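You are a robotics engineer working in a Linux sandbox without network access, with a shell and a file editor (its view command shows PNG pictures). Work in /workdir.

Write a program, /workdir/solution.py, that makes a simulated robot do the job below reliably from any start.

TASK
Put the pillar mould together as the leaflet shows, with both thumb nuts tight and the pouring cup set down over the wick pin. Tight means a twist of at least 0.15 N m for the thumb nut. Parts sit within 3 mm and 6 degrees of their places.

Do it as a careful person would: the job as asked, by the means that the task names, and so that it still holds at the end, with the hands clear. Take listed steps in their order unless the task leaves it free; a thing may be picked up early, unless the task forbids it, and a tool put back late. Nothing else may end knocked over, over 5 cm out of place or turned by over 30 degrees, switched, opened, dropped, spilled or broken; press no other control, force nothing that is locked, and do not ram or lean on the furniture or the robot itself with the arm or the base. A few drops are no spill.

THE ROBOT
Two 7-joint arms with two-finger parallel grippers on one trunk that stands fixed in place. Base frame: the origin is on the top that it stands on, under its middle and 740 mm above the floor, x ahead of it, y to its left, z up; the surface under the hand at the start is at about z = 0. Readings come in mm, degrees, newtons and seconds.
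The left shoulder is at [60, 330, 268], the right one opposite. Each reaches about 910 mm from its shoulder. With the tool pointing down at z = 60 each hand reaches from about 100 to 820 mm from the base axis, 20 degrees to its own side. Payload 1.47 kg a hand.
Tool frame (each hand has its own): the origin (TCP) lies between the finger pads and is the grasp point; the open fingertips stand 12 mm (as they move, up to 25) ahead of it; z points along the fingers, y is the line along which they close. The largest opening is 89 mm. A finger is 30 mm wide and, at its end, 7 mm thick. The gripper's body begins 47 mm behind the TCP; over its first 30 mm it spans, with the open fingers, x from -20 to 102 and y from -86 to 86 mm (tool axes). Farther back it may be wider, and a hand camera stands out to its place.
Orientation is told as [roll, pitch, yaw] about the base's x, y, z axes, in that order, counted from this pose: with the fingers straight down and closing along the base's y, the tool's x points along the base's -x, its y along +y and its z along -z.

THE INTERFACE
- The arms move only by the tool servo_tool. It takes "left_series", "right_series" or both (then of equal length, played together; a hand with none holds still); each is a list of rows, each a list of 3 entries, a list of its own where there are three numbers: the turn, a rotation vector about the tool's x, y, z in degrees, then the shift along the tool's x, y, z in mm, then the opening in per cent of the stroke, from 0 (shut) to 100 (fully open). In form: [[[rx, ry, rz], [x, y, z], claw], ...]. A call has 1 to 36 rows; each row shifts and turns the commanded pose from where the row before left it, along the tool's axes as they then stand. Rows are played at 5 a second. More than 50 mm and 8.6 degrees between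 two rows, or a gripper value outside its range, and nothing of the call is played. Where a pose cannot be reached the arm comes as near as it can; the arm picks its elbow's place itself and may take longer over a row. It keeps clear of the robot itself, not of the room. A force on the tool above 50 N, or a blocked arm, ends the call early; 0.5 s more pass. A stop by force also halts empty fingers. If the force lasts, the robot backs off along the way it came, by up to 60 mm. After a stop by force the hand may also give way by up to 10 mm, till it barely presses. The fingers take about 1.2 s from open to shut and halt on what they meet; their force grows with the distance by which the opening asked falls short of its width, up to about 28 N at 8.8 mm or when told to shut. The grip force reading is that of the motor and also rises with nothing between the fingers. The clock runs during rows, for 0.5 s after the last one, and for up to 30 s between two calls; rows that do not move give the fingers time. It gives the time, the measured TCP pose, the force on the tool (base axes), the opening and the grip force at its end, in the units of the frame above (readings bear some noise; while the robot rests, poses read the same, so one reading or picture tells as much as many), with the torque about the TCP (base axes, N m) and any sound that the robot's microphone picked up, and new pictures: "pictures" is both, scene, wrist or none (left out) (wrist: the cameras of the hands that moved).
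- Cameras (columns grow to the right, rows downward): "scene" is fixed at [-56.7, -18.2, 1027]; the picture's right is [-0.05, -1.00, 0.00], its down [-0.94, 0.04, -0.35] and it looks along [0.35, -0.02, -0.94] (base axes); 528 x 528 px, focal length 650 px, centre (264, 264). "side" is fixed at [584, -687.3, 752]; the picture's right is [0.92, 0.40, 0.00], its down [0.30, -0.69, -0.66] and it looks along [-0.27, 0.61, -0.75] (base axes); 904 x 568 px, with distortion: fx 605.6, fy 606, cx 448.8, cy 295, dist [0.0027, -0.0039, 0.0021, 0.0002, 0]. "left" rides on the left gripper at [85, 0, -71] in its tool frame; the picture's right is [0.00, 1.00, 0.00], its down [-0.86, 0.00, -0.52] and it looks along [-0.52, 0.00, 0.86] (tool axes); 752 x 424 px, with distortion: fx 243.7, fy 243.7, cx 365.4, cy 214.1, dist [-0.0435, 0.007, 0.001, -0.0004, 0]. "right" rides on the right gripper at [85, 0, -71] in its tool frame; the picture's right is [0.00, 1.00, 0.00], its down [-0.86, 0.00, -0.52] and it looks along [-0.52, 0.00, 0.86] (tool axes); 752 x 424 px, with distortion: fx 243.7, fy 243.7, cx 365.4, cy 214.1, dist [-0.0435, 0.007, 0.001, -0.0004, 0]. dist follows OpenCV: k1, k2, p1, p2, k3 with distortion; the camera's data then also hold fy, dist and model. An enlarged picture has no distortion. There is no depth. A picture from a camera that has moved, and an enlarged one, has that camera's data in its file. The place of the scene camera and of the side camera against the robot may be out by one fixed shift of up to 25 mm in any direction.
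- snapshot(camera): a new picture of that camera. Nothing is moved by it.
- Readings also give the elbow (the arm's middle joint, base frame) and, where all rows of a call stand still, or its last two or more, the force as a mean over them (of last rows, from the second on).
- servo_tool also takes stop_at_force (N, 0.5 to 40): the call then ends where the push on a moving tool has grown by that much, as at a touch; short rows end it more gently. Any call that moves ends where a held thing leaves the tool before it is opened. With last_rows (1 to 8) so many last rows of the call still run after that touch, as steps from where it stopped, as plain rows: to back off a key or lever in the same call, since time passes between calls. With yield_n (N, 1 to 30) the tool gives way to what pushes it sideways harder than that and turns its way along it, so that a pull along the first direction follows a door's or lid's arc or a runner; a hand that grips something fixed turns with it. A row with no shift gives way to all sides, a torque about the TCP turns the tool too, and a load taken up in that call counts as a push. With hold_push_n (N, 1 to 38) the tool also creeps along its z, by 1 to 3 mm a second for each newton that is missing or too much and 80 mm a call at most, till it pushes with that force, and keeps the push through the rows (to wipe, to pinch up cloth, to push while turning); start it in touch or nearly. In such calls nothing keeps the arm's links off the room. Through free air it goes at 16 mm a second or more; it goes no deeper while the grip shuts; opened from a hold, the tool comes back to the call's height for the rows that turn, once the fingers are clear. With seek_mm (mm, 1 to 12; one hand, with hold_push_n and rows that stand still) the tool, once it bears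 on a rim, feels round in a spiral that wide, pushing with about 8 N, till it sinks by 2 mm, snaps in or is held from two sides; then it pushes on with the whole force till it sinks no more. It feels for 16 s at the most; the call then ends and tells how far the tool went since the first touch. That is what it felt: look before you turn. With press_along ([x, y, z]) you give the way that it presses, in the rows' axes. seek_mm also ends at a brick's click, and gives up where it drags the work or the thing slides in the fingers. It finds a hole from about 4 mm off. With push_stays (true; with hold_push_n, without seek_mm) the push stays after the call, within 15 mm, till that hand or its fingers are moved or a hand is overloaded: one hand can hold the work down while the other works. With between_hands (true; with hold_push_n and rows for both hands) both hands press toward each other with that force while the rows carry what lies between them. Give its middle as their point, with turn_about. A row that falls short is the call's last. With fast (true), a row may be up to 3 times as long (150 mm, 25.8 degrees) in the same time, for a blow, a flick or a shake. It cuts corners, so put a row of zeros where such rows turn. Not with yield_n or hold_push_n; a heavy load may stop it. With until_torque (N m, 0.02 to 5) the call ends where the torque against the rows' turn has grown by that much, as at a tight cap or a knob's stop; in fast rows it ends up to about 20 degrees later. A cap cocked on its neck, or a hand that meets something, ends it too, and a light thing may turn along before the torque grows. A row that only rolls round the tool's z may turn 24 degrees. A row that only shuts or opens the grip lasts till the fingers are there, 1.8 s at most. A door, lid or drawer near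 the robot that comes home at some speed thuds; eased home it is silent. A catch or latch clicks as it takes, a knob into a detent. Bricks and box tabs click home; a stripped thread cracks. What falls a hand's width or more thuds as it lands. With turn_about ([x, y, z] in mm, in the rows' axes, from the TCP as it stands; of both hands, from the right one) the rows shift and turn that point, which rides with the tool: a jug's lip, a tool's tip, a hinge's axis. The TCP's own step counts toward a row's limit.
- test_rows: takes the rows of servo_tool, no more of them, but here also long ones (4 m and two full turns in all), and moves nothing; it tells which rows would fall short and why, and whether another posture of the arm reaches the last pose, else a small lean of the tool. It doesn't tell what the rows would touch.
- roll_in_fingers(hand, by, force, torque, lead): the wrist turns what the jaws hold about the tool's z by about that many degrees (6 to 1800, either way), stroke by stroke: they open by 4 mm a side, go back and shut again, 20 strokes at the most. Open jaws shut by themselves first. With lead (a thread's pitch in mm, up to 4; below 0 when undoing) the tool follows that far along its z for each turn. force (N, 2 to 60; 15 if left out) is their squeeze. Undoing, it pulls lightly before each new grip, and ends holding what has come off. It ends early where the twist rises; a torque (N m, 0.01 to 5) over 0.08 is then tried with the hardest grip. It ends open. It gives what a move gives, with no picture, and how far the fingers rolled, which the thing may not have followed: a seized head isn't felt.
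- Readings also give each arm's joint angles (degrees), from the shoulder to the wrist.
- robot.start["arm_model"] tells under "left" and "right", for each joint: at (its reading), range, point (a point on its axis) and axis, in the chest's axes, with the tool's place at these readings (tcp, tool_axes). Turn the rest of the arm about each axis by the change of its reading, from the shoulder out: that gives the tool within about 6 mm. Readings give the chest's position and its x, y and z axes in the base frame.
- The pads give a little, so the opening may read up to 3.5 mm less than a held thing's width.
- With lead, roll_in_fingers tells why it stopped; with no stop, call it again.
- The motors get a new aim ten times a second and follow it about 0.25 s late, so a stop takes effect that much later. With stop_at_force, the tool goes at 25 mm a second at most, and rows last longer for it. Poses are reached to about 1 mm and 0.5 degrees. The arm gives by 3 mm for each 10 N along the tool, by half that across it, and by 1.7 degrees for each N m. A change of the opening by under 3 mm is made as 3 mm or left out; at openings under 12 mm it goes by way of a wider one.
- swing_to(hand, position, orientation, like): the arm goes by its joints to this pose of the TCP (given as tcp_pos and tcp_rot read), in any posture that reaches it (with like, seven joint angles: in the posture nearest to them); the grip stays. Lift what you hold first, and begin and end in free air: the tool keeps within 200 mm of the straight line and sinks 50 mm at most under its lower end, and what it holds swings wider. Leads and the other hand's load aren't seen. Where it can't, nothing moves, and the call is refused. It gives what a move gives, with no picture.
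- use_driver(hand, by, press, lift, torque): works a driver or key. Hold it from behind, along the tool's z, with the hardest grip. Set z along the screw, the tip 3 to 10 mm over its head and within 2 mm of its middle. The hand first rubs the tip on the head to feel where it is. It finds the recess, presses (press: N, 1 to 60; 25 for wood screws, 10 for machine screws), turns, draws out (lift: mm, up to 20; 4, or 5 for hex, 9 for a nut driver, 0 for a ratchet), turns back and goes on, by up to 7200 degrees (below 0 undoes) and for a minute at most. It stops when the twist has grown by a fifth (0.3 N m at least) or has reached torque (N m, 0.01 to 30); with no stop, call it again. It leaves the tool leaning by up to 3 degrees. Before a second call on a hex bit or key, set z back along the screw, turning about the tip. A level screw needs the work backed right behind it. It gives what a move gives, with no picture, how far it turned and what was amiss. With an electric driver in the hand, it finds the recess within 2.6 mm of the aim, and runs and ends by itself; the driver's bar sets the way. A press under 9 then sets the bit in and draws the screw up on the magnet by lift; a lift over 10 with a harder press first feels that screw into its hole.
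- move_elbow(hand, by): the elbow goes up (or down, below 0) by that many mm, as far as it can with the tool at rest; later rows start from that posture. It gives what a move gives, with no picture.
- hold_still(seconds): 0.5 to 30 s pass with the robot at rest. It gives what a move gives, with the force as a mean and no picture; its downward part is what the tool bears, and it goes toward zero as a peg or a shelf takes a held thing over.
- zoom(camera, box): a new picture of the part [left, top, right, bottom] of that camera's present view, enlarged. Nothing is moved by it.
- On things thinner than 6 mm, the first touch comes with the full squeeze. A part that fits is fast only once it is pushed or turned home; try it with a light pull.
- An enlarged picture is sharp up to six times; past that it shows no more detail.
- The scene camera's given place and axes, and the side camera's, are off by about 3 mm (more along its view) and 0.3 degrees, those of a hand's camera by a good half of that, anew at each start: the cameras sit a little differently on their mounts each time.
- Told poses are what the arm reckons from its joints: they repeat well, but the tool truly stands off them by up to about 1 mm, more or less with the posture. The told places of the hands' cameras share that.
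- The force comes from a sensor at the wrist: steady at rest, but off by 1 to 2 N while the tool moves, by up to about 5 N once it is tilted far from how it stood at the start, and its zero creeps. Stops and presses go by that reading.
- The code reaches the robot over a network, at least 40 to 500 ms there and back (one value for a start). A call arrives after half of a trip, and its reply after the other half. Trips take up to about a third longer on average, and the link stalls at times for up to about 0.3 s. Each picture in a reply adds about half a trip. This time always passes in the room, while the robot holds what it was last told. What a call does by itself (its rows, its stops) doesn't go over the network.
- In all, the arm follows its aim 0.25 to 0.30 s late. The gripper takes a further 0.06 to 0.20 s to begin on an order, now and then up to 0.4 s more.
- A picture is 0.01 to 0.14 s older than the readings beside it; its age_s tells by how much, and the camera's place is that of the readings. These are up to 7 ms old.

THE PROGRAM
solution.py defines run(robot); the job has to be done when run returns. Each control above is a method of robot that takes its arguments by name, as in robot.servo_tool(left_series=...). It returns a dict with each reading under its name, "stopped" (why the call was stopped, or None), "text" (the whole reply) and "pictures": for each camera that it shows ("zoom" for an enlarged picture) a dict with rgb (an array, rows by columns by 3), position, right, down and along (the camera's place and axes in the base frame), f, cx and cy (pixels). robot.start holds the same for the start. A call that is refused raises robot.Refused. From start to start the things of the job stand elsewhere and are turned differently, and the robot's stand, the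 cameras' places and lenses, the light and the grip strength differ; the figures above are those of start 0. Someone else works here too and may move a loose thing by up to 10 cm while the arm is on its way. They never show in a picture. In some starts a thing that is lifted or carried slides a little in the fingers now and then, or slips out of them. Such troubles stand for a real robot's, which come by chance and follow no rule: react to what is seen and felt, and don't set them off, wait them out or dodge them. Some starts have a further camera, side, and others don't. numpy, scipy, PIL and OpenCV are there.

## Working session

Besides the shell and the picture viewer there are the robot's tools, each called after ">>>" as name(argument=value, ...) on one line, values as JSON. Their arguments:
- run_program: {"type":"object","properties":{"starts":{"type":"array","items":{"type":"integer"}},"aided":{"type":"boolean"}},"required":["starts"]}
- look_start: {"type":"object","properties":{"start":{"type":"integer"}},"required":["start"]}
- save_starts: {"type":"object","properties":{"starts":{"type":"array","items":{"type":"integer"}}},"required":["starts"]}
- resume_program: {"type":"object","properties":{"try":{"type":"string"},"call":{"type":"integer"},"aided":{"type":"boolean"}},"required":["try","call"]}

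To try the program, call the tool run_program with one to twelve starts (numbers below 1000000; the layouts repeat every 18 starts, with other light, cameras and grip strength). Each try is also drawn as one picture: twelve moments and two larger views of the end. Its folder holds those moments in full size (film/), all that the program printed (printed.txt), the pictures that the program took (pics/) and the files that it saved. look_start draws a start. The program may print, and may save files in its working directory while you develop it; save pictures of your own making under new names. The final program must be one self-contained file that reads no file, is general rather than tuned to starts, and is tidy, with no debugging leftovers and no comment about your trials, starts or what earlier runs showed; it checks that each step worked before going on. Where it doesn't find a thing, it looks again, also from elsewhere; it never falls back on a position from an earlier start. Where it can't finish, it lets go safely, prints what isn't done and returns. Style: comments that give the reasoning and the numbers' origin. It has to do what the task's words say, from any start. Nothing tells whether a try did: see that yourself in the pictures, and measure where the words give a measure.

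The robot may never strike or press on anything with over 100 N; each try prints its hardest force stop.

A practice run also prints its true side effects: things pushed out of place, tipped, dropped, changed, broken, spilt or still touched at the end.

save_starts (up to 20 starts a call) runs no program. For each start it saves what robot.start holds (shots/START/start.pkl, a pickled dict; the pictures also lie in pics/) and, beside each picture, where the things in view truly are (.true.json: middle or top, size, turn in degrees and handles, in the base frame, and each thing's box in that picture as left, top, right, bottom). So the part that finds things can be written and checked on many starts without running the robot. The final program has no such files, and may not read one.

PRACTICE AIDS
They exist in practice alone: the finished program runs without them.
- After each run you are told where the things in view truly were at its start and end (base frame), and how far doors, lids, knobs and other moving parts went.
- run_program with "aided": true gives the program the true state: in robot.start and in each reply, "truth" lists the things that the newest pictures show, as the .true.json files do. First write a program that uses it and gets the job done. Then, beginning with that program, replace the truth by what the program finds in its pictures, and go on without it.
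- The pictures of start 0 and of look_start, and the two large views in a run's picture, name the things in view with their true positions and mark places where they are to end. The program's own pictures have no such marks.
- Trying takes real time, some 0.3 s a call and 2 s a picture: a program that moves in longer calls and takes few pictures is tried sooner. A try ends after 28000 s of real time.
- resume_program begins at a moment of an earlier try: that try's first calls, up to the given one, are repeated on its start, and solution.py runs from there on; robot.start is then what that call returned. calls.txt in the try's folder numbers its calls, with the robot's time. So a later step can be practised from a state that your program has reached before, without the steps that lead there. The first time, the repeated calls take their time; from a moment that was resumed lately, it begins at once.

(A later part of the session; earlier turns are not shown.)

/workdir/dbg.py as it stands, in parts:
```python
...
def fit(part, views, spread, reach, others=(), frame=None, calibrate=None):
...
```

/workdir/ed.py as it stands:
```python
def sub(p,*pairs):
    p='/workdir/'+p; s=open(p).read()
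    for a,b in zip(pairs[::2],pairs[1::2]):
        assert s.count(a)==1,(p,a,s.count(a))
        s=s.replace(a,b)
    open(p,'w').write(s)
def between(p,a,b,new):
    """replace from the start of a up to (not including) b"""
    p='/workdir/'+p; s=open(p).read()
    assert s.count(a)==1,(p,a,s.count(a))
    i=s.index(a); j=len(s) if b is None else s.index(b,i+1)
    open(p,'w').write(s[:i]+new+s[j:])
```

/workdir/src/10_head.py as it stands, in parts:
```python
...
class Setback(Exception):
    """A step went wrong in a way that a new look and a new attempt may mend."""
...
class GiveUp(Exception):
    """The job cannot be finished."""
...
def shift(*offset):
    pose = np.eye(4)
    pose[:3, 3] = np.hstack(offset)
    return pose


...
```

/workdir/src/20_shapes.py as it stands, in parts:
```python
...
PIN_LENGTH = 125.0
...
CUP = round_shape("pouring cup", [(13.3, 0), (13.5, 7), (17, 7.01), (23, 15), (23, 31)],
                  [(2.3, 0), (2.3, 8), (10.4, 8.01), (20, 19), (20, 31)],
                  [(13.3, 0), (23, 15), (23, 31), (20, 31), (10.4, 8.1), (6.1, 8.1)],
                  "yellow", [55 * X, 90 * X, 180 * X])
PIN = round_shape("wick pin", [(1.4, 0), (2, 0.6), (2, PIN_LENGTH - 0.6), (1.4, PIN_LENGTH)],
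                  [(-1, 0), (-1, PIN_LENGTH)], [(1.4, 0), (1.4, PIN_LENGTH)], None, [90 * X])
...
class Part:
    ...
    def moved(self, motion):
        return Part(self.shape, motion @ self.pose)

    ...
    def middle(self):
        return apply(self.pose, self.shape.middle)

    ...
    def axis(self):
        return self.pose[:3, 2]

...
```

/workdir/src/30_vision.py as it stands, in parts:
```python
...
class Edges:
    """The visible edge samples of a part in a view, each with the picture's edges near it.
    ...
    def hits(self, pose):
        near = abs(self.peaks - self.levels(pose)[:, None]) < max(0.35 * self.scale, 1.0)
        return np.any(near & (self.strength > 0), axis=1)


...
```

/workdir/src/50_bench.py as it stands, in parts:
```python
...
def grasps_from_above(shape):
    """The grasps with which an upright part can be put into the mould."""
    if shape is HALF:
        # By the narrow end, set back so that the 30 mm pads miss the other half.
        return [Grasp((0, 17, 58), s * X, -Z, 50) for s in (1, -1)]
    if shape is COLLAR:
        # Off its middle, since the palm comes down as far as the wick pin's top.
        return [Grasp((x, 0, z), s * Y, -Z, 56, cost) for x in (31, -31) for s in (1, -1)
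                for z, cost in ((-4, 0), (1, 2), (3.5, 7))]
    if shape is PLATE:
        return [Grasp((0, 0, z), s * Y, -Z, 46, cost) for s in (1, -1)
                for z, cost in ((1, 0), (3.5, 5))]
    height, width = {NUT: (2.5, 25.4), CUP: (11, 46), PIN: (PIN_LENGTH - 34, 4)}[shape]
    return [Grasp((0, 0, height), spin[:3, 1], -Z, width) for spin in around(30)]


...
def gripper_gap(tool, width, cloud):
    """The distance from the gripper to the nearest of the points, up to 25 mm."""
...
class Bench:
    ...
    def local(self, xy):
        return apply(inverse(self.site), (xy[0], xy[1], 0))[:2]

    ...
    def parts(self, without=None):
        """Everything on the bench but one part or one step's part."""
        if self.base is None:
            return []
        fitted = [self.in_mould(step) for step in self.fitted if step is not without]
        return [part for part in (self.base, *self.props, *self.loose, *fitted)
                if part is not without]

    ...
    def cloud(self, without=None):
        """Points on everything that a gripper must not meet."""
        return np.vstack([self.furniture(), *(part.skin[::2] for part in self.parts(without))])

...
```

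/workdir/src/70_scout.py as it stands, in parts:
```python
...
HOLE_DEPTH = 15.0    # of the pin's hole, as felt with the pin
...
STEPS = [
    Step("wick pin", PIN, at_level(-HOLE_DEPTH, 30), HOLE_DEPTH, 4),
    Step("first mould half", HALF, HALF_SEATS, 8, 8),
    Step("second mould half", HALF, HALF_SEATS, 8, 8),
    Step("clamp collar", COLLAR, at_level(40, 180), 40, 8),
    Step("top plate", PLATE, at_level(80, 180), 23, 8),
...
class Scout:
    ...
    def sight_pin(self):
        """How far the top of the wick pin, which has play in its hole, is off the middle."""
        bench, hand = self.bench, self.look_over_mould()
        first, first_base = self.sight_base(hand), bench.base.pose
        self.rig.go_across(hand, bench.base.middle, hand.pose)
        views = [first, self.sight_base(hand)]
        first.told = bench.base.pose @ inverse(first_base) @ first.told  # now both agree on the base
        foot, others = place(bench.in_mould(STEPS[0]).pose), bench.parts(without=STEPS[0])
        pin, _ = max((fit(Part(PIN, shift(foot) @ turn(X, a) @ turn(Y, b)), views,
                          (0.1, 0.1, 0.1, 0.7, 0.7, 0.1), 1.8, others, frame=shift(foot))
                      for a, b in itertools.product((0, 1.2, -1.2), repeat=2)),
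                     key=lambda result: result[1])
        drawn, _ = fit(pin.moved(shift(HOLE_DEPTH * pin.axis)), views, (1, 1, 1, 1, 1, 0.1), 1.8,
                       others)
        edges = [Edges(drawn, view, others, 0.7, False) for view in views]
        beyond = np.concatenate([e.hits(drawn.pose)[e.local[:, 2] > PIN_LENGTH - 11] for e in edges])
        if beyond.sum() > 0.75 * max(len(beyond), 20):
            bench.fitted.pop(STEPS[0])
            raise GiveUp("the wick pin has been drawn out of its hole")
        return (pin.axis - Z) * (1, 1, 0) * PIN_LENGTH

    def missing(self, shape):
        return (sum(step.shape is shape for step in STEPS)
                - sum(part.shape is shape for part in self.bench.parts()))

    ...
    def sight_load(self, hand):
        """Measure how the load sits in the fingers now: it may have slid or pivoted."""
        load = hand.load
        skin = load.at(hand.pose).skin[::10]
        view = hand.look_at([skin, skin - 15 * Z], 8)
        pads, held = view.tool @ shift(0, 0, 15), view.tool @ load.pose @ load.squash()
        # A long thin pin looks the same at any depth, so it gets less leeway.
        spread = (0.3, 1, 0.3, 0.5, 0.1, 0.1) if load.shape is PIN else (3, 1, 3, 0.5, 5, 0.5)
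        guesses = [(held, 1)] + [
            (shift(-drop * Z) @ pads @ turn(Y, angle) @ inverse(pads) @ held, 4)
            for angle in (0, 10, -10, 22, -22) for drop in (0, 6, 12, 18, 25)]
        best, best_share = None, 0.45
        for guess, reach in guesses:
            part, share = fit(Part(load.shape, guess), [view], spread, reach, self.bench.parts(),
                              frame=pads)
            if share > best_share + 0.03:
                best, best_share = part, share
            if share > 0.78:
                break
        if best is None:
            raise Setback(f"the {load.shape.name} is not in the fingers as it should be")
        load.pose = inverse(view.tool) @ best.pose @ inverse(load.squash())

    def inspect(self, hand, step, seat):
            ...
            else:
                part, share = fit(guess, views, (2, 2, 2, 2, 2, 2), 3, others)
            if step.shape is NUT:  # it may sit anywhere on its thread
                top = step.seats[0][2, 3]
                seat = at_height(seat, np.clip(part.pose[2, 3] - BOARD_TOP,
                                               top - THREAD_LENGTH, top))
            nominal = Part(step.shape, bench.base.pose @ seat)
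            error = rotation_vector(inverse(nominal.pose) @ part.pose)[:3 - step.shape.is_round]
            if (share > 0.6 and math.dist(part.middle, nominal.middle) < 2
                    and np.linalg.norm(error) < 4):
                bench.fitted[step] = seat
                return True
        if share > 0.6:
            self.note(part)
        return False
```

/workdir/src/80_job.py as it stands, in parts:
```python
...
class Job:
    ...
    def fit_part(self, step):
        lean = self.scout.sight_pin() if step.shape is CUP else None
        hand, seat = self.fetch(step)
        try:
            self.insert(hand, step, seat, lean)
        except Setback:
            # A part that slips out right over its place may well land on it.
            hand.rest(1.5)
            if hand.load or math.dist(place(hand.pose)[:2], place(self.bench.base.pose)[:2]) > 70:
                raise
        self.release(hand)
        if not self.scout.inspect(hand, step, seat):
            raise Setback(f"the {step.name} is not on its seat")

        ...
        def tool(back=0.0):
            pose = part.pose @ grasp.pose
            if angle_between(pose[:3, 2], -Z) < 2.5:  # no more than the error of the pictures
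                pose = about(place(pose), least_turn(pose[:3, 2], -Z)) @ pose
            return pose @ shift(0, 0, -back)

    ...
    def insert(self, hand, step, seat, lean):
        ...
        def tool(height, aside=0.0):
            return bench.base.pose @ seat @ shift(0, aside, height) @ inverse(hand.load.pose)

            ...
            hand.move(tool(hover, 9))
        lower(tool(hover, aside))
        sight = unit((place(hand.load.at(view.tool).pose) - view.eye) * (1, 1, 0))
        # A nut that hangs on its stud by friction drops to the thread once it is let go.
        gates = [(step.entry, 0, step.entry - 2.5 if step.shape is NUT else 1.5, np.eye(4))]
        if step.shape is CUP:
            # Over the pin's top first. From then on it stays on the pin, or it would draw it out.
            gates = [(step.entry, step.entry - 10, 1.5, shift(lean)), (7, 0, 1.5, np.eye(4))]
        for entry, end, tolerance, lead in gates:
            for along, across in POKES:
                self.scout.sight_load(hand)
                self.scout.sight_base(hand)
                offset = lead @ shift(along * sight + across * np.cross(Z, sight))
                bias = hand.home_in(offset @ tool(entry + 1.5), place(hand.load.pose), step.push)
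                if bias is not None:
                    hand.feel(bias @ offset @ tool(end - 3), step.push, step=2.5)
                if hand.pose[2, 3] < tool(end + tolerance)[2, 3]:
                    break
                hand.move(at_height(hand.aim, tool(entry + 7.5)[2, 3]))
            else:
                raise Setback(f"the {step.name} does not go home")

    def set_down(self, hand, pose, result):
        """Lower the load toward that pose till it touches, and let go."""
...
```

```bash
cd /workdir && ./L 16_0 . 150 | awk '/^#626/{f=1} /^#669/{f=0} f' | cut -c1-150; ./L 16_0 . 150 | awk '/^#593/{f=1} /^#619/{f=0} f' | grep sight_pin | cut -c1-150
```

```text
#626 t1238 set_opening<pick L (443.7,140.1,42.3) (0.2,0.1,-120.1) F(0.6,0.4,0.5) Tz-0.02 w44.5
#627 t1240 feel<pick L (443.3,140.3,72.3) (0.2,0.1,-120.1) F(0.7,0.3,0.4) Tz-0.03 w44.5 stop=15
#628 t1241 move<rise L (443.5,140.2,201.8) (0.2,0.1,-120.1) F(0.8,0.4,0.4) Tz-0.02 w44.5
#630 test_rows every row is in reach
   fit191 sight_load<insert pouring cup (363.03,-71.42,184.69) yaw -149.51 tilt 1.42 share 0.26 moved (0.8,-0.1,-0.9) (-0.1,1.3,0.0)
   fit192 sight_load<insert pouring cup (362.92,-69.40,185.73) yaw -149.52 tilt 2.13 share 0.61 moved (-1.3,0.0,-2.0) (-0.0,2.0,0.0)
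   fit193 sight_load<insert pouring cup (362.01,-69.35,177.02) yaw -149.52 tilt 1.67 share 0.17 moved (-1.0,0.9,0.7) (-0.1,-1.7,-0.0)
   fit194 sight_load<insert pouring cup (363.01,-70.58,171.83) yaw -149.50 tilt 0.63 share 0.29 moved (-0.1,-0.0,-0.1) (0.2,0.5,-0.0)
   fit195 sight_load<insert pouring cup (362.84,-69.99,169.11) yaw -149.54 tilt 3.04 share 0.23 moved (-1.7,0.1,-3.3) (-0.1,2.9,0.0)
   fit196 sight_load<insert pouring cup (363.24,-70.89,158.40) yaw -149.51 tilt 0.39 share 0.16 moved (0.2,-0.3,0.3) (-0.1,0.2,0.0)
   fit197 sight_load<insert pouring cup (362.97,-69.50,185.81) yaw -149.52 tilt 2.19 share 0.60 moved (-1.2,-0.0,-2.1) (0.1,-7.9,-0.0)
   fit198 sight_load<insert pouring cup (363.01,-67.73,182.21) yaw -149.59 tilt 4.92 share 0.46 moved (-2.5,-0.1,-4.4) (0.1,-5.2,-0.0)
   fit199 sight_load<insert pouring cup (362.94,-71.34,169.81) yaw -149.58 tilt 4.80 share 0.22 moved (1.6,0.0,2.0) (0.1,-5.3,-0.0)
   fit200 sight_load<insert pouring cup (362.98,-70.49,164.49) yaw -149.87 tilt 10.09 share 0.22 moved (-0.6,-0.0,1.3) (0.1,-0.0,-0.0)
   fit201 sight_load<insert pouring cup (362.87,-70.04,160.95) yaw -150.23 tilt 13.83 share 0.23 moved (-2.9,0.0,-2.1) (-0.1,3.7,0.0)
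   fit202 sight_load<insert pouring cup (362.95,-70.49,188.13) yaw -149.50 tilt 0.27 share 0.96 moved (-0.1,0.0,-4.4) (0.1,10.2,0.0)
   fit203 sight_base<insert mould base (362.60,-70.57,69.50) yaw -90.08 tilt 0.00 share 0.97 moved (-0.0,-0.4,0.0) (0.0,-0.0,-0.4)
#634 t1249 move<lower L (363.0,-70.4,201.7) (0.2,0.2,90.0) F(0.7,0.9,0.6) Tz-0.03 w44.1
#635 t1252 feel<lower L (363.0,-70.6,174.9) (0.2,0.2,90.0) F(0.5,0.6,0.5) Tz-0.02 w44.1 stop=4
   fit204 sight_load<insert pouring cup (362.93,-71.18,162.70) yaw -150.01 tilt 0.29 share 0.36 moved (0.5,0.0,-1.1) (0.1,-0.5,0.0)
   fit205 sight_load<insert pouring cup (363.00,-69.65,163.08) yaw -150.02 tilt 2.03 share 0.60 moved (-1.0,-0.0,-1.5) (0.0,1.8,-0.0)
   fit206 sight_load<insert pouring cup (363.01,-69.60,163.04) yaw -150.02 tilt 2.02 share 0.60 moved (-1.2,-0.0,-7.4) (0.0,1.8,-0.0)
   fit207 sight_load<insert pouring cup (362.97,-71.16,149.43) yaw -150.01 tilt 0.79 share 0.32 moved (0.4,-0.0,0.2) (0.0,0.5,-0.0)
   fit208 sight_load<insert pouring cup (362.97,-70.33,146.70) yaw -150.03 tilt 2.80 share 0.27 moved (-1.1,-0.0,-3.1) (-0.0,2.5,0.0)
   fit209 sight_load<insert pouring cup (362.54,-73.93,139.30) yaw -150.03 tilt 2.53 share 0.28 moved (2.3,0.4,-2.6) (-0.1,2.3,0.0)
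   fit210 sight_load<insert pouring cup (363.01,-69.66,163.09) yaw -150.02 tilt 2.06 share 0.60 moved (-1.0,-0.1,-1.5) (0.0,-8.2,-0.0)
   fit211 sight_load<insert pouring cup (363.03,-68.95,161.61) yaw -150.04 tilt 3.33 share 0.59 moved (-0.9,-0.1,-5.9) (0.0,-6.9,-0.0)
   fit212 sight_load<insert pouring cup (362.75,-71.94,149.99) yaw -150.28 tilt 8.92 share 0.21 moved (1.7,0.2,-0.4) (0.1,-1.3,-0.0)
   fit213 sight_load<insert pouring cup (362.98,-70.32,142.17) yaw -150.30 tilt 8.87 share 0.24 moved (0.3,-0.1,1.5) (-0.1,-1.4,0.0)
   fit214 sight_load<insert pouring cup (362.80,-69.97,138.50) yaw -150.66 tilt 13.03 share 0.25 moved (-1.6,0.1,-1.9) (-0.2,2.8,0.0)
   fit215 sight_load<insert pouring cup (362.98,-70.71,165.31) yaw -150.01 tilt 0.28 share 0.96 moved (0.0,-0.0,-3.7) (-0.0,10.0,-0.0)
   fit216 sight_base<insert mould base (362.21,-70.50,69.50) yaw -90.09 tilt 0.00 share 0.98 moved (-0.4,0.1,-0.0) (0.0,0.0,-0.0)
#639 t1256 feel<home_in L (366.4,-72.1,169.8) (0.2,0.2,90.0) F(0.7,0.5,0.4) Tz-0.02 w44.1 stop=4
#640 t1257 feel<home_in L (366.1,-71.2,167.2) (0.2,0.1,90.0) F(0.4,0.3,0.5) Tz-0.02 w44.1 stop=4
#641 t1258 feel<home_in L (365.1,-72.4,165.3) (0.2,0.2,90.0) F(0.7,0.4,0.5) Tz-0.02 w44.1 stop=4
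#642 t1259 feel<home_in L (366.5,-71.3,164.1) (0.2,0.2,90.1) F(0.1,0.1,0.2) Tz-0.03 w44.1 stop=4
#643 t1261 feel<insert L (366.1,-72.0,149.4) (0.2,0.2,89.5) F(0.9,0.3,0.5) Tz-0.02 w44.1 stop=4
   fit217 sight_load<insert pouring cup (366.07,-72.21,139.61) yaw -150.50 tilt 0.25 share 0.97 moved (-0.0,0.0,0.0) (0.0,-0.0,0.0)
   fit218 sight_base<insert mould base (362.30,-70.65,69.50) yaw -90.11 tilt 0.00 share 0.95 moved (0.1,-0.2,0.0) (0.0,-0.0,-0.0)
#647 t1265 feel<home_in L (362.2,-70.9,148.0) (0.3,0.1,90.0) F(0.8,0.3,0.5) Tz-0.02 w44.1 stop=4
#648 t1266 feel<home_in L (363.1,-70.1,145.9) (0.3,0.1,90.1) F(0.5,0.2,0.5) Tz-0.02 w44.1 stop=4
#649 t1267 feel<home_in L (362.6,-70.8,143.9) (0.3,0.1,89.5) F(0.6,0.4,0.2) Tz-0.03 w44.1 stop=4
#650 t1268 feel<home_in L (361.9,-70.8,142.4) (0.3,0.1,90.0) F(0.8,0.3,0.5) Tz-0.02 w44.1 stop=4
#651 t1270 feel<insert L (362.5,-71.1,138.6) (0.2,0.1,90.0) F(1.1,0.2,1.0) Tz-0.03 w44.1 stop=4 TOUCH
#652 t1271 move<insert L (361.6,-70.5,148.0) (0.3,0.1,90.1) F(0.7,0.3,0.4) Tz-0.03 w44.1
   fit219 sight_load<insert pouring cup (361.76,-70.69,138.10) yaw -149.97 tilt 0.28 share 0.95 moved (-0.0,-0.0,0.0) (-0.0,0.0,0.0)
   fit220 sight_base<insert mould base (362.24,-70.46,69.50) yaw -90.06 tilt 0.00 share 0.95 moved (-0.1,0.2,0.0) (-0.0,-0.0,0.0)
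#656 t1274 feel<home_in L (361.9,-68.8,148.0) (-0.3,-0.4,90.1) F(0.5,-0.1,0.3) Tz-0.03 w44.1 stop=4
#657 t1275 feel<home_in L (361.9,-68.7,145.9) (-0.2,-0.4,90.1) F(0.5,0.6,0.6) Tz-0.02 w44.1 stop=4
#658 t1276 feel<home_in L (362.1,-69.0,143.8) (-0.2,-0.4,89.5) F(0.9,0.4,0.5) Tz-0.03 w44.1 stop=4
#659 t1278 feel<home_in L (362.1,-69.0,142.2) (-0.3,-0.4,90.1) F(0.8,0.4,0.5) Tz-0.02 w44.1 stop=4
#660 t1279 feel<insert L (362.6,-69.9,138.4) (-0.2,-0.2,89.9) F(0.5,0.5,1.2) Tz-0.04 w44.1 stop=4 TOUCH
#661 t1280 move<insert L (362.2,-69.4,148.1) (-0.2,-0.2,89.9) F(0.6,0.4,0.6) Tz-0.03 w44.1
   fit221 sight_load<insert pouring cup (362.34,-69.53,138.11) yaw -150.14 tilt 0.32 share 0.93 moved (0.0,0.0,-0.0) (-0.0,0.0,0.0)
   fit222 sight_base<insert mould base (362.39,-70.46,69.50) yaw -90.10 tilt 0.00 share 0.96 moved (0.1,0.0,0.0) (-0.0,-0.0,-0.0)
#665 t1284 feel<home_in L (361.9,-71.8,147.8) (-0.2,-0.2,89.9) F(0.4,0.3,0.4) Tz-0.03 w44.1 stop=4
#666 t1285 feel<home_in L (362.2,-71.5,146.0) (0.3,-0.2,89.9) F(0.1,0.3,0.3) Tz-0.03 w44.1 stop=4
#667 t1286 feel<home_in L (362.4,-71.7,144.0) (0.3,-0.2,89.9) F(0.5,0.4,0.7) Tz-0.02 w44.1 stop=4
#668 t1287 feel<home_in L (363.4,-71.5,142.2) (0.3,-0.2,89.9) F(0.7,0.4,0.3) Tz-0.02 w44.1 stop=4
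   fit177 sight_base<sight_pin mould base (362.65,-70.10,69.50) yaw -89.72 tilt 0.00 share 0.98 moved (0.7,-0.3,0.0) (-0.0,-0.0,0.0)
   fit178 sight_base<sight_pin mould base (362.63,-70.14,69.50) yaw -89.66 tilt 0.00 share 0.96 moved (-0.0,-0.0,-0.0) (-0.0,-0.0,0.1)
   fit179 sight_pin<fit_part wick pin (362.57,-70.89,74.49) yaw -0.00 tilt 0.69 share 0.63 moved (-0.0,-0.0,-0.0) (0.7,-0.1,0.0)
   fit180 sight_pin<fit_part wick pin (364.42,-70.84,74.45) yaw 0.02 tilt 1.76 share 0.87 moved (-0.0,0.0,-0.0) (0.6,0.4,-0.0)
   fit181 sight_pin<fit_part wick pin (362.00,-70.87,74.49) yaw -0.01 tilt 0.88 share 0.48 moved (0.0,-0.0,-0.0) (0.6,0.6,0.0)
   fit182 sight_pin<fit_part wick pin (362.57,-70.90,74.49) yaw 0.00 tilt 0.70 share 0.63 moved (-0.0,0.0,-0.0) (-0.5,-0.0,-0.0)
   fit183 sight_pin<fit_part wick pin (364.41,-70.83,74.45) yaw 0.01 tilt 1.77 share 0.88 moved (-0.0,0.0,-0.0) (-0.6,0.4,0.0)
   fit184 sight_pin<fit_part wick pin (361.98,-70.89,74.49) yaw -0.02 tilt 0.91 share 0.54 moved (0.0,-0.0,-0.0) (-0.5,0.6,0.0)
   fit185 sight_pin<fit_part wick pin (362.68,-68.52,74.46) yaw -0.00 tilt 1.48 share 0.43 moved (-0.0,0.0,-0.0) (-0.3,0.1,-0.0)
   fit186 sight_pin<fit_part wick pin (364.25,-68.55,74.47) yaw -0.03 tilt 2.07 share 0.45 moved (0.0,0.0,0.0) (-0.3,0.3,-0.0)
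   fit187 sight_pin<fit_part wick pin (361.30,-68.52,74.46) yaw 0.03 tilt 1.92 share 0.41 moved (0.0,0.0,0.0) (-0.3,-0.0,-0.0)
   fit188 sight_pin<fit_part wick pin (364.71,-71.00,89.45) yaw 0.01 tilt 1.96 share 0.71 moved (-0.1,0.0,0.0) (0.0,0.2,0.0)
```

```bash
cd /workdir && cat > e.py <<'E'
from ed import *
S='src/70_scout.py'; J='src/80_job.py'
sub(S,'''        """How far the top of the wick pin, which has play in its hole, is off the middle."""
''','''        """The wick pin, which may lean by 2 degrees in its hole, and two views of it."""
''',
'''(0.1, 0.1, 0.1, 0.7, 0.7, 0.1), 1.8, others''','''(0.1, 0.1, 0.1, 0.7, 0.7, 0.1), 2.2, others''',
'itertools.product((0, 1.2, -1.2), repeat=2)','itertools.product((0, 0.9, -0.9, 1.8, -1.8), repeat=2)\n                      if math.hypot(a, b) < 2.2',
'for drop in (0, 6, 12, 18, 25)]','for drop in (0, 5, -5, 10, -10, 17, 24)]',
'''            if (share > 0.6 and math.dist(part.middle, nominal.middle) < 2
                    and np.linalg.norm(error) < 4):
''','''            limit = 3 if step.shape is PIN else 2  # the cup will set a leaning pin upright
            if (share > 0.6 and math.dist(part.middle, nominal.middle) < limit
                    and np.linalg.norm(error) < 4):
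''')
between(S,'        drawn, _ = fit(pin.moved','    def missing','''        return pin, views

    def pin_is_down(self):
        """Whether the wick pin ends where it should, and not a hole's depth higher."""
        pin, views = self.sight_pin()
        others = self.bench.parts(without=STEPS[0])
        high, _ = fit(pin.moved(shift(HOLE_DEPTH * pin.axis)), views, (1,) * 6, 1.8, others)
        beyond = np.concatenate([edges.hits(high.pose)[edges.local[:, 2] > PIN_LENGTH - 11] for edges
                                 in (Edges(high, view, others, 0.7, False) for view in views)])
        return beyond.sum() < 0.75 * max(len(beyond), 20)

''')
sub(J,'''        self.scout.sight_pin()
        self.checked = True
''','''        if not self.scout.pin_is_down():
            self.bench.fitted.pop(STEPS[0])
            raise GiveUp("the wick pin has been drawn out of its hole")
        self.checked = True
''','''        lean = self.scout.sight_pin() if step.shape is CUP else None
''','''        lean = np.zeros(3)  # of the wick pin's top, over which the cup has to go
        if step.shape is CUP:
            lean[:2] = self.scout.sight_pin()[0].axis[:2] * PIN_LENGTH
''','''                offset = lead @ shift(along''','''                # A part that has slid up in the fingers is let go where these meet the mould.
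                end = next((height for height in range(end, entry + 2)
                            if gripper_gap(tool(height), hand.width, cloud) > 0.8), end)
                offset = lead @ shift(along''',
'''        for entry, end, tolerance, lead in gates:
''','''        cloud = bench.cloud()
        for entry, end, tolerance, lead in gates:
''','range(end, entry + 2)','np.arange(end, entry + 2)')
sub('src/50_bench.py','CUP: (11, 46), PIN: (PIN_LENGTH - 34, 4)','CUP: (16, 46), PIN: (PIN_LENGTH - 34, 4)')
E
python3 e.py; ./D '{"wick pin":1,"mould half":1,"thumb nut":1}'
```

```text
2437 lines
```

```bash
cd /workdir && cat > e.py <<'E'
from ed import *
J='src/80_job.py'
between(J,'                # A part that has slid up','                offset = lead','')
sub(J,'''        cloud = bench.cloud()
''','','''            else:
                raise Setback(f"the {step.name} does not go home")
''','''            else:
                if entry == step.entry:
                    raise Setback(f"the {step.name} does not go home")
''')
E
python3 e.py; ./D '{"wick pin":1,"mould half":1,"thumb nut":1}'
```

```text
2434 lines
```

>>> run_program(starts=[12,13,16], aided=true)

```text
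start 12: the program ran to its end; ended at 230 s after 190 calls; force stops 0; side effects: none; picture: runs/017_start12/film.png
truly, at the start (base frame, mm): wick pin middle [413.0, 230.0, 75.0], turned -90.0 degrees; mould half middle [270.0, 27.0, 49.0], turned 123.0 degrees; mould half middle [253.0, 205.0, 49.0], turned 62.0 degrees; clamp collar middle [298.0, -140.0, 21.0], turned -90.0 degrees; top plate middle [403.0, -140.0, 21.0], turned -90.0 degrees; pouring cup middle [478.0, 404.0, 25.0], turned 75.0 degrees; thumb nut middle [461.0, 31.0, 16.0], turned -3.0 degrees; thumb nut middle [331.0, -247.0, 16.0], turned 114.0 degrees; mould base middle [363.0, 80.0, 70.0], turned -90.0 degrees; grey work board middle [373.0, 80.0, 17.0], turned -90.0 degrees; pillar mould leaflet middle [640.0, 80.0, 133.0], turned -90.0 degrees
truly, at the end (base frame, mm): wick pin middle [335.0, 36.0, 37.0], turned -53.0 degrees; mould half middle [270.0, 27.0, 49.0], turned 123.0 degrees; mould half middle [253.0, 205.0, 49.0], turned 62.0 degrees; clamp collar middle [298.0, -140.0, 21.0], turned -90.0 degrees; top plate middle [403.0, -140.0, 21.0], turned -90.0 degrees; pouring cup middle [478.0, 404.0, 25.0], turned 75.0 degrees; thumb nut middle [461.0, 31.0, 16.0], turned -3.0 degrees; thumb nut middle [331.0, -247.0, 16.0], turned 114.0 degrees
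DROP wick pin at [345.  89. 295.]
Setback while trying to fit the wick pin: the wick pin is not on its seat.
Setback while trying to fit the wick pin: no hand gets at the wick pin.
Setback while trying to fit the wick pin: no hand gets at the wick pin.
Setback while trying to fit the wick pin: no hand gets at the wick pin.
Setback while trying to fit the wick pin: no hand gets at the wick pin.
Setback while trying to fit the wick pin: no hand gets at the wick pin.
Setback while trying to fit the wick pin: no hand gets at the wick pin.
Setback while trying to fit the wick pin: no hand gets at the wick pin.
Setback while trying to fit the wick pin: no hand gets at the wick pin.
Giving up: too many setbacks. Not done: fit the wick pin, fit the first mould half, fit the second mould half, fit the clamp collar, fit the top plate, fit the first thumb nut, tighten the first thumb nut, fit the second thumb nut, tighten the second thumb nut, fit the pouring cup, check the wick pin.
cpu 34 pictures 141 calls 190

start 13: the program ran to its end; ended at 146 s after 187 calls; force stops 0; side effects: none; picture: runs/017_start13/film.png
truly, at the start (base frame, mm): wick pin middle [413.0, 30.0, 75.0], turned -90.0 degrees; mould half middle [250.0, 44.0, 49.0], turned -134.0 degrees; mould half middle [261.0, -30.0, 49.0], turned 138.0 degrees; clamp collar middle [298.0, -340.0, 21.0], turned -90.0 degrees; top plate middle [403.0, -340.0, 21.0], turned -90.0 degrees; pouring cup middle [356.0, 197.0, 25.0], turned -131.0 degrees; thumb nut middle [514.0, -170.0, 16.0], turned -23.0 degrees; thumb nut middle [531.0, -376.0, 16.0], turned 132.0 degrees; pillar mould leaflet middle [640.0, -120.0, 133.0], turned -90.0 degrees; mould base middle [363.0, -120.0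, 70.0], turned -90.0 degrees; grey work board middle [373.0, -120.0, 17.0], turned -90.0 degrees
truly, at the end (base frame, mm): wick pin middle [362.0, 1.0, 25.0], turned -58.0 degrees; mould half middle [250.0, 44.0, 49.0], turned -134.0 degrees; mould half middle [261.0, -30.0, 49.0], turned 138.0 degrees; clamp collar middle [298.0, -340.0, 21.0], turned -90.0 degrees; top plate middle [403.0, -340.0, 21.0], turned -90.0 degrees; pouring cup middle [356.0, 197.0, 25.0], turned -131.0 degrees; thumb nut middle [514.0, -170.0, 16.0], turned -23.0 degrees; thumb nut middle [531.0, -376.0, 16.0], turned 132.0 degrees
DROP wick pin at [402.  -5. 296.]
Setback while trying to fit the wick pin: the wick pin has slipped out of the fingers.
Setback while trying to fit the wick pin: no hand gets at the wick pin.
Setback while trying to fit the wick pin: no hand gets at the wick pin.
Setback while trying to fit the wick pin: no hand gets at the wick pin.
Setback while trying to fit the wick pin: no hand gets at the wick pin.
Setback while trying to fit the wick pin: no hand gets at the wick pin.
Setback while trying to fit the wick pin: no hand gets at the wick pin.
Setback while trying to fit the wick pin: no hand gets at the wick pin.
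Setback while trying to fit the wick pin: no hand gets at the wick pin.
Giving up: too many setbacks. Not done: fit the wick pin, fit the first mould half, fit the second mould half, fit the clamp collar, fit the top plate, fit the first thumb nut, tighten the first thumb nut, fit the second thumb nut, tighten the second thumb nut, fit the pouring cup, check the wick pin.
cpu 33 pictures 141 calls 187

start 16: the program ran to its end; ended at 301 s after 251 calls; force stops 0; side effects: none; picture: runs/017_start16/film.png
truly, at the start (base frame, mm): wick pin middle [363.0, 130.0, 75.0], turned -90.0 degrees; mould half middle [205.0, 46.0, 49.0], turned 154.0 degrees; mould half middle [186.0, 189.0, 49.0], turned -45.0 degrees; clamp collar middle [248.0, -240.0, 21.0], turned -90.0 degrees; top plate middle [353.0, -240.0, 21.0], turned -90.0 degrees; pouring cup middle [410.0, 225.0, 25.0], turned -105.0 degrees; thumb nut middle [447.0, -15.0, 16.0], turned 105.0 degrees; thumb nut middle [471.0, -273.0, 16.0], turned 17.0 degrees; pillar mould leaflet middle [601.0, -59.0, 133.0], turned -90.0 degrees; mould base middle [313.0, -20.0, 70.0], turned -90.0 degrees; grey work board middle [323.0, -20.0, 17.0], turned -90.0 degrees
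truly, at the end (base frame, mm): wick pin middle [398.0, -7.0, 11.0], turned 151.0 degrees; mould half middle [205.0, 46.0, 49.0], turned 154.0 degrees; mould half middle [186.0, 189.0, 49.0], turned -45.0 degrees; clamp collar middle [248.0, -240.0, 21.0], turned -90.0 degrees; top plate middle [353.0, -240.0, 21.0], turned -90.0 degrees; pouring cup middle [410.0, 225.0, 25.0], turned -105.0 degrees; thumb nut middle [447.0, -15.0, 16.0], turned 105.0 degrees; thumb nut middle [471.0, -273.0, 16.0], turned 17.0 degrees
DROP wick pin at [312. -23. 295.]
Setback while trying to fit the wick pin: the wick pin is not on its seat.
Setback while trying to fit the wick pin: no hand gets at the wick pin.
Setback while trying to fit the wick pin: no hand gets at the wick pin.
Setback while trying to fit the wick pin: no hand gets at the wick pin.
Setback while trying to fit the wick pin: no hand gets at the wick pin.
Setback while trying to fit the wick pin: no hand gets at the wick pin.
Setback while trying to fit the wick pin: no hand gets at the wick pin.
Setback while trying to fit the wick pin: no hand gets at the wick pin.
Setback while trying to fit the wick pin: no hand gets at the wick pin.
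Giving up: too many setbacks. Not done: fit the wick pin, fit the first mould half, fit the second mould half, fit the clamp collar, fit the top plate, fit the first thumb nut, tighten the first thumb nut, fit the second thumb nut, tighten the second thumb nut, fit the pouring cup, check the wick pin.
cpu 50 pictures 190 calls 251
```

```bash
cd /workdir && for s in 12 13 16; do echo == $s; ./L 17_$s "DROP|Setback|NOTED|not noted|SEARCH|STAGING|examine|find_grey|confirm" 215 | awk '/DROP/{f=1} /no hand/{n++} f&&n<1' | grep -v "NOTED recognise"; done
```

```text
== 12
DROP wick pin at [345.  89. 295.]
Setback while trying to fit the wick pin: the wick pin is not on its seat.
   fit39 find_grey<survey wick pin (404.00,88.10,11.00) yaw 0.00 tilt 90.00 share 0.00 moved (0.0,0.0,0.0) (0.0,0.0,0.0)
   fit40 find_grey<survey wick pin (422.73,-140.16,11.07) yaw -0.16 tilt 90.01 share 1.00 moved (-1.3,-0.3,0.1) (0.0,-0.0,-0.2)
   NOTED glimpse<find_grey wick pin (422.73,-140.16,11.07) yaw -0.16 tilt 89.99 truth [([335.0, 36.0, 37.0], -53.0, 90)]
   STAGING wick pin (422.73,-140.16,11.07) yaw -0.16 tilt 90.01 -> none cpu 0
== 13
DROP wick pin at [402.  -5. 296.]
Setback while trying to fit the wick pin: the wick pin has slipped out of the fingers.
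   fit37 find_grey<survey wick pin (404.00,-130.56,11.00) yaw 0.00 tilt 90.00 share 0.00 moved (0.0,0.0,0.0) (0.0,0.0,0.0)
   fit38 find_grey<survey wick pin (377.71,-358.54,10.72) yaw -0.00 tilt 89.99 share 0.96 moved (1.7,0.0,-0.3) (-0.0,0.0,-0.0)
   NOTED glimpse<find_grey wick pin (377.71,-358.54,10.72) yaw -0.00 tilt 89.99 truth [([362.0, 1.0, 25.0], -58.0, 104)]
   STAGING wick pin (377.71,-358.54,10.72) yaw -0.00 tilt 90.01 -> none cpu 0
== 16
DROP wick pin at [312. -23. 295.]
Setback while trying to fit the wick pin: the wick pin is not on its seat.
   fit40 find_grey<survey wick pin (350.00,-25.52,11.00) yaw 0.00 tilt 90.00 share 0.00 moved (0.0,0.0,0.0) (0.0,0.0,0.0)
   fit41 find_grey<survey wick pin (350.00,-21.52,11.00) yaw 0.00 tilt 90.00 share 0.00 moved (0.0,0.0,0.0) (0.0,0.0,0.0)
   fit42 find_grey<survey wick pin (350.00,-9.52,11.00) yaw 2.00 tilt 90.00 share 0.00 moved (0.0,0.0,0.0) (0.0,0.0,0.0)
   fit43 find_grey<survey wick pin (110.00,-55.52,11.00) yaw 128.00 tilt 90.00 share 0.00 moved (0.0,0.0,0.0) (-0.0,0.0,-0.0)
   fit44 find_grey<survey wick pin (372.59,-242.34,11.47) yaw 175.62 tilt 90.03 share 0.63 moved (-1.4,3.2,0.5) (-0.0,0.0,-2.4)
   NOTED glimpse<find_grey wick pin (372.59,-242.34,11.47) yaw 175.62 tilt 89.97 truth [([398.0, -7.0, 11.0], 151.0, 90)]
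   STAGING wick pin (372.59,-242.34,11.47) yaw 175.62 tilt 90.03 -> none cpu 0
```

```bash
cd /workdir && ls && wc -l src/* && cat build.sh D L
```

```text
D
L
build.sh
dbg.py
dev.py
drop.py
e.py
ed.py
exp_base.py
k1.py
m1.pkl
m1.py
m1f.py
m2.py
meas.py
mont.py
pics
runs
shots
solution.py
src
src_015
start0
t1.py
t2.py
t3.py
t4.py
t5.py
t6.py
t7.py
t8.py
t9.py
v
vt.py
xp1.py
   116 src/10_head.py
   247 src/20_shapes.py
   537 src/30_vision.py
   247 src/40_motion.py
   364 src/50_bench.py
   107 src/60_rig.py
   347 src/70_scout.py
   323 src/80_job.py
  2288 total
#!/bin/bash
cd /workdir
python3 - "$@" <<'PY'
import glob,sys
text="\n\n\n".join(open(f).read().strip("\n") for f in sorted(glob.glob("src/*.py")))+"\n"
for extra in sys.argv[1:]: text+=open(extra+".py").read()
open("solution.py","w").write(text); compile(text,"solution.py","exec"); print(len(text.splitlines()),"lines")
PY
#!/bin/bash
# D '{"top plate":1}' over_mould : build with forced drops
cd /workdir; sed -i "s/^DROPS = .*/DROPS = $1/; s/^OVER_MOULD = .*/OVER_MOULD = ${2:-0.5}/" drop.py; ./build.sh dbg drop
#!/bin/bash
# L run_start [grep pattern] [cols] : compact log
r=${1%_*}; s=${1#*_}; [ "$r" = "$1" ] && s='*'
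d=$(ls -d /workdir/runs/$(printf %03d $r)_start$s | head -1); shift
grep -vE "swing<|move<travel|set_opening<pick.*F\(-?0\.[0-9],-?0\.[0-9],-?0\.[0-9]\).*w(2[12]|6[3-9]|7[0-9]|4[23])" $d/log.txt | grep -E "${1:-.}" | cut -c1-${2:-200}
```

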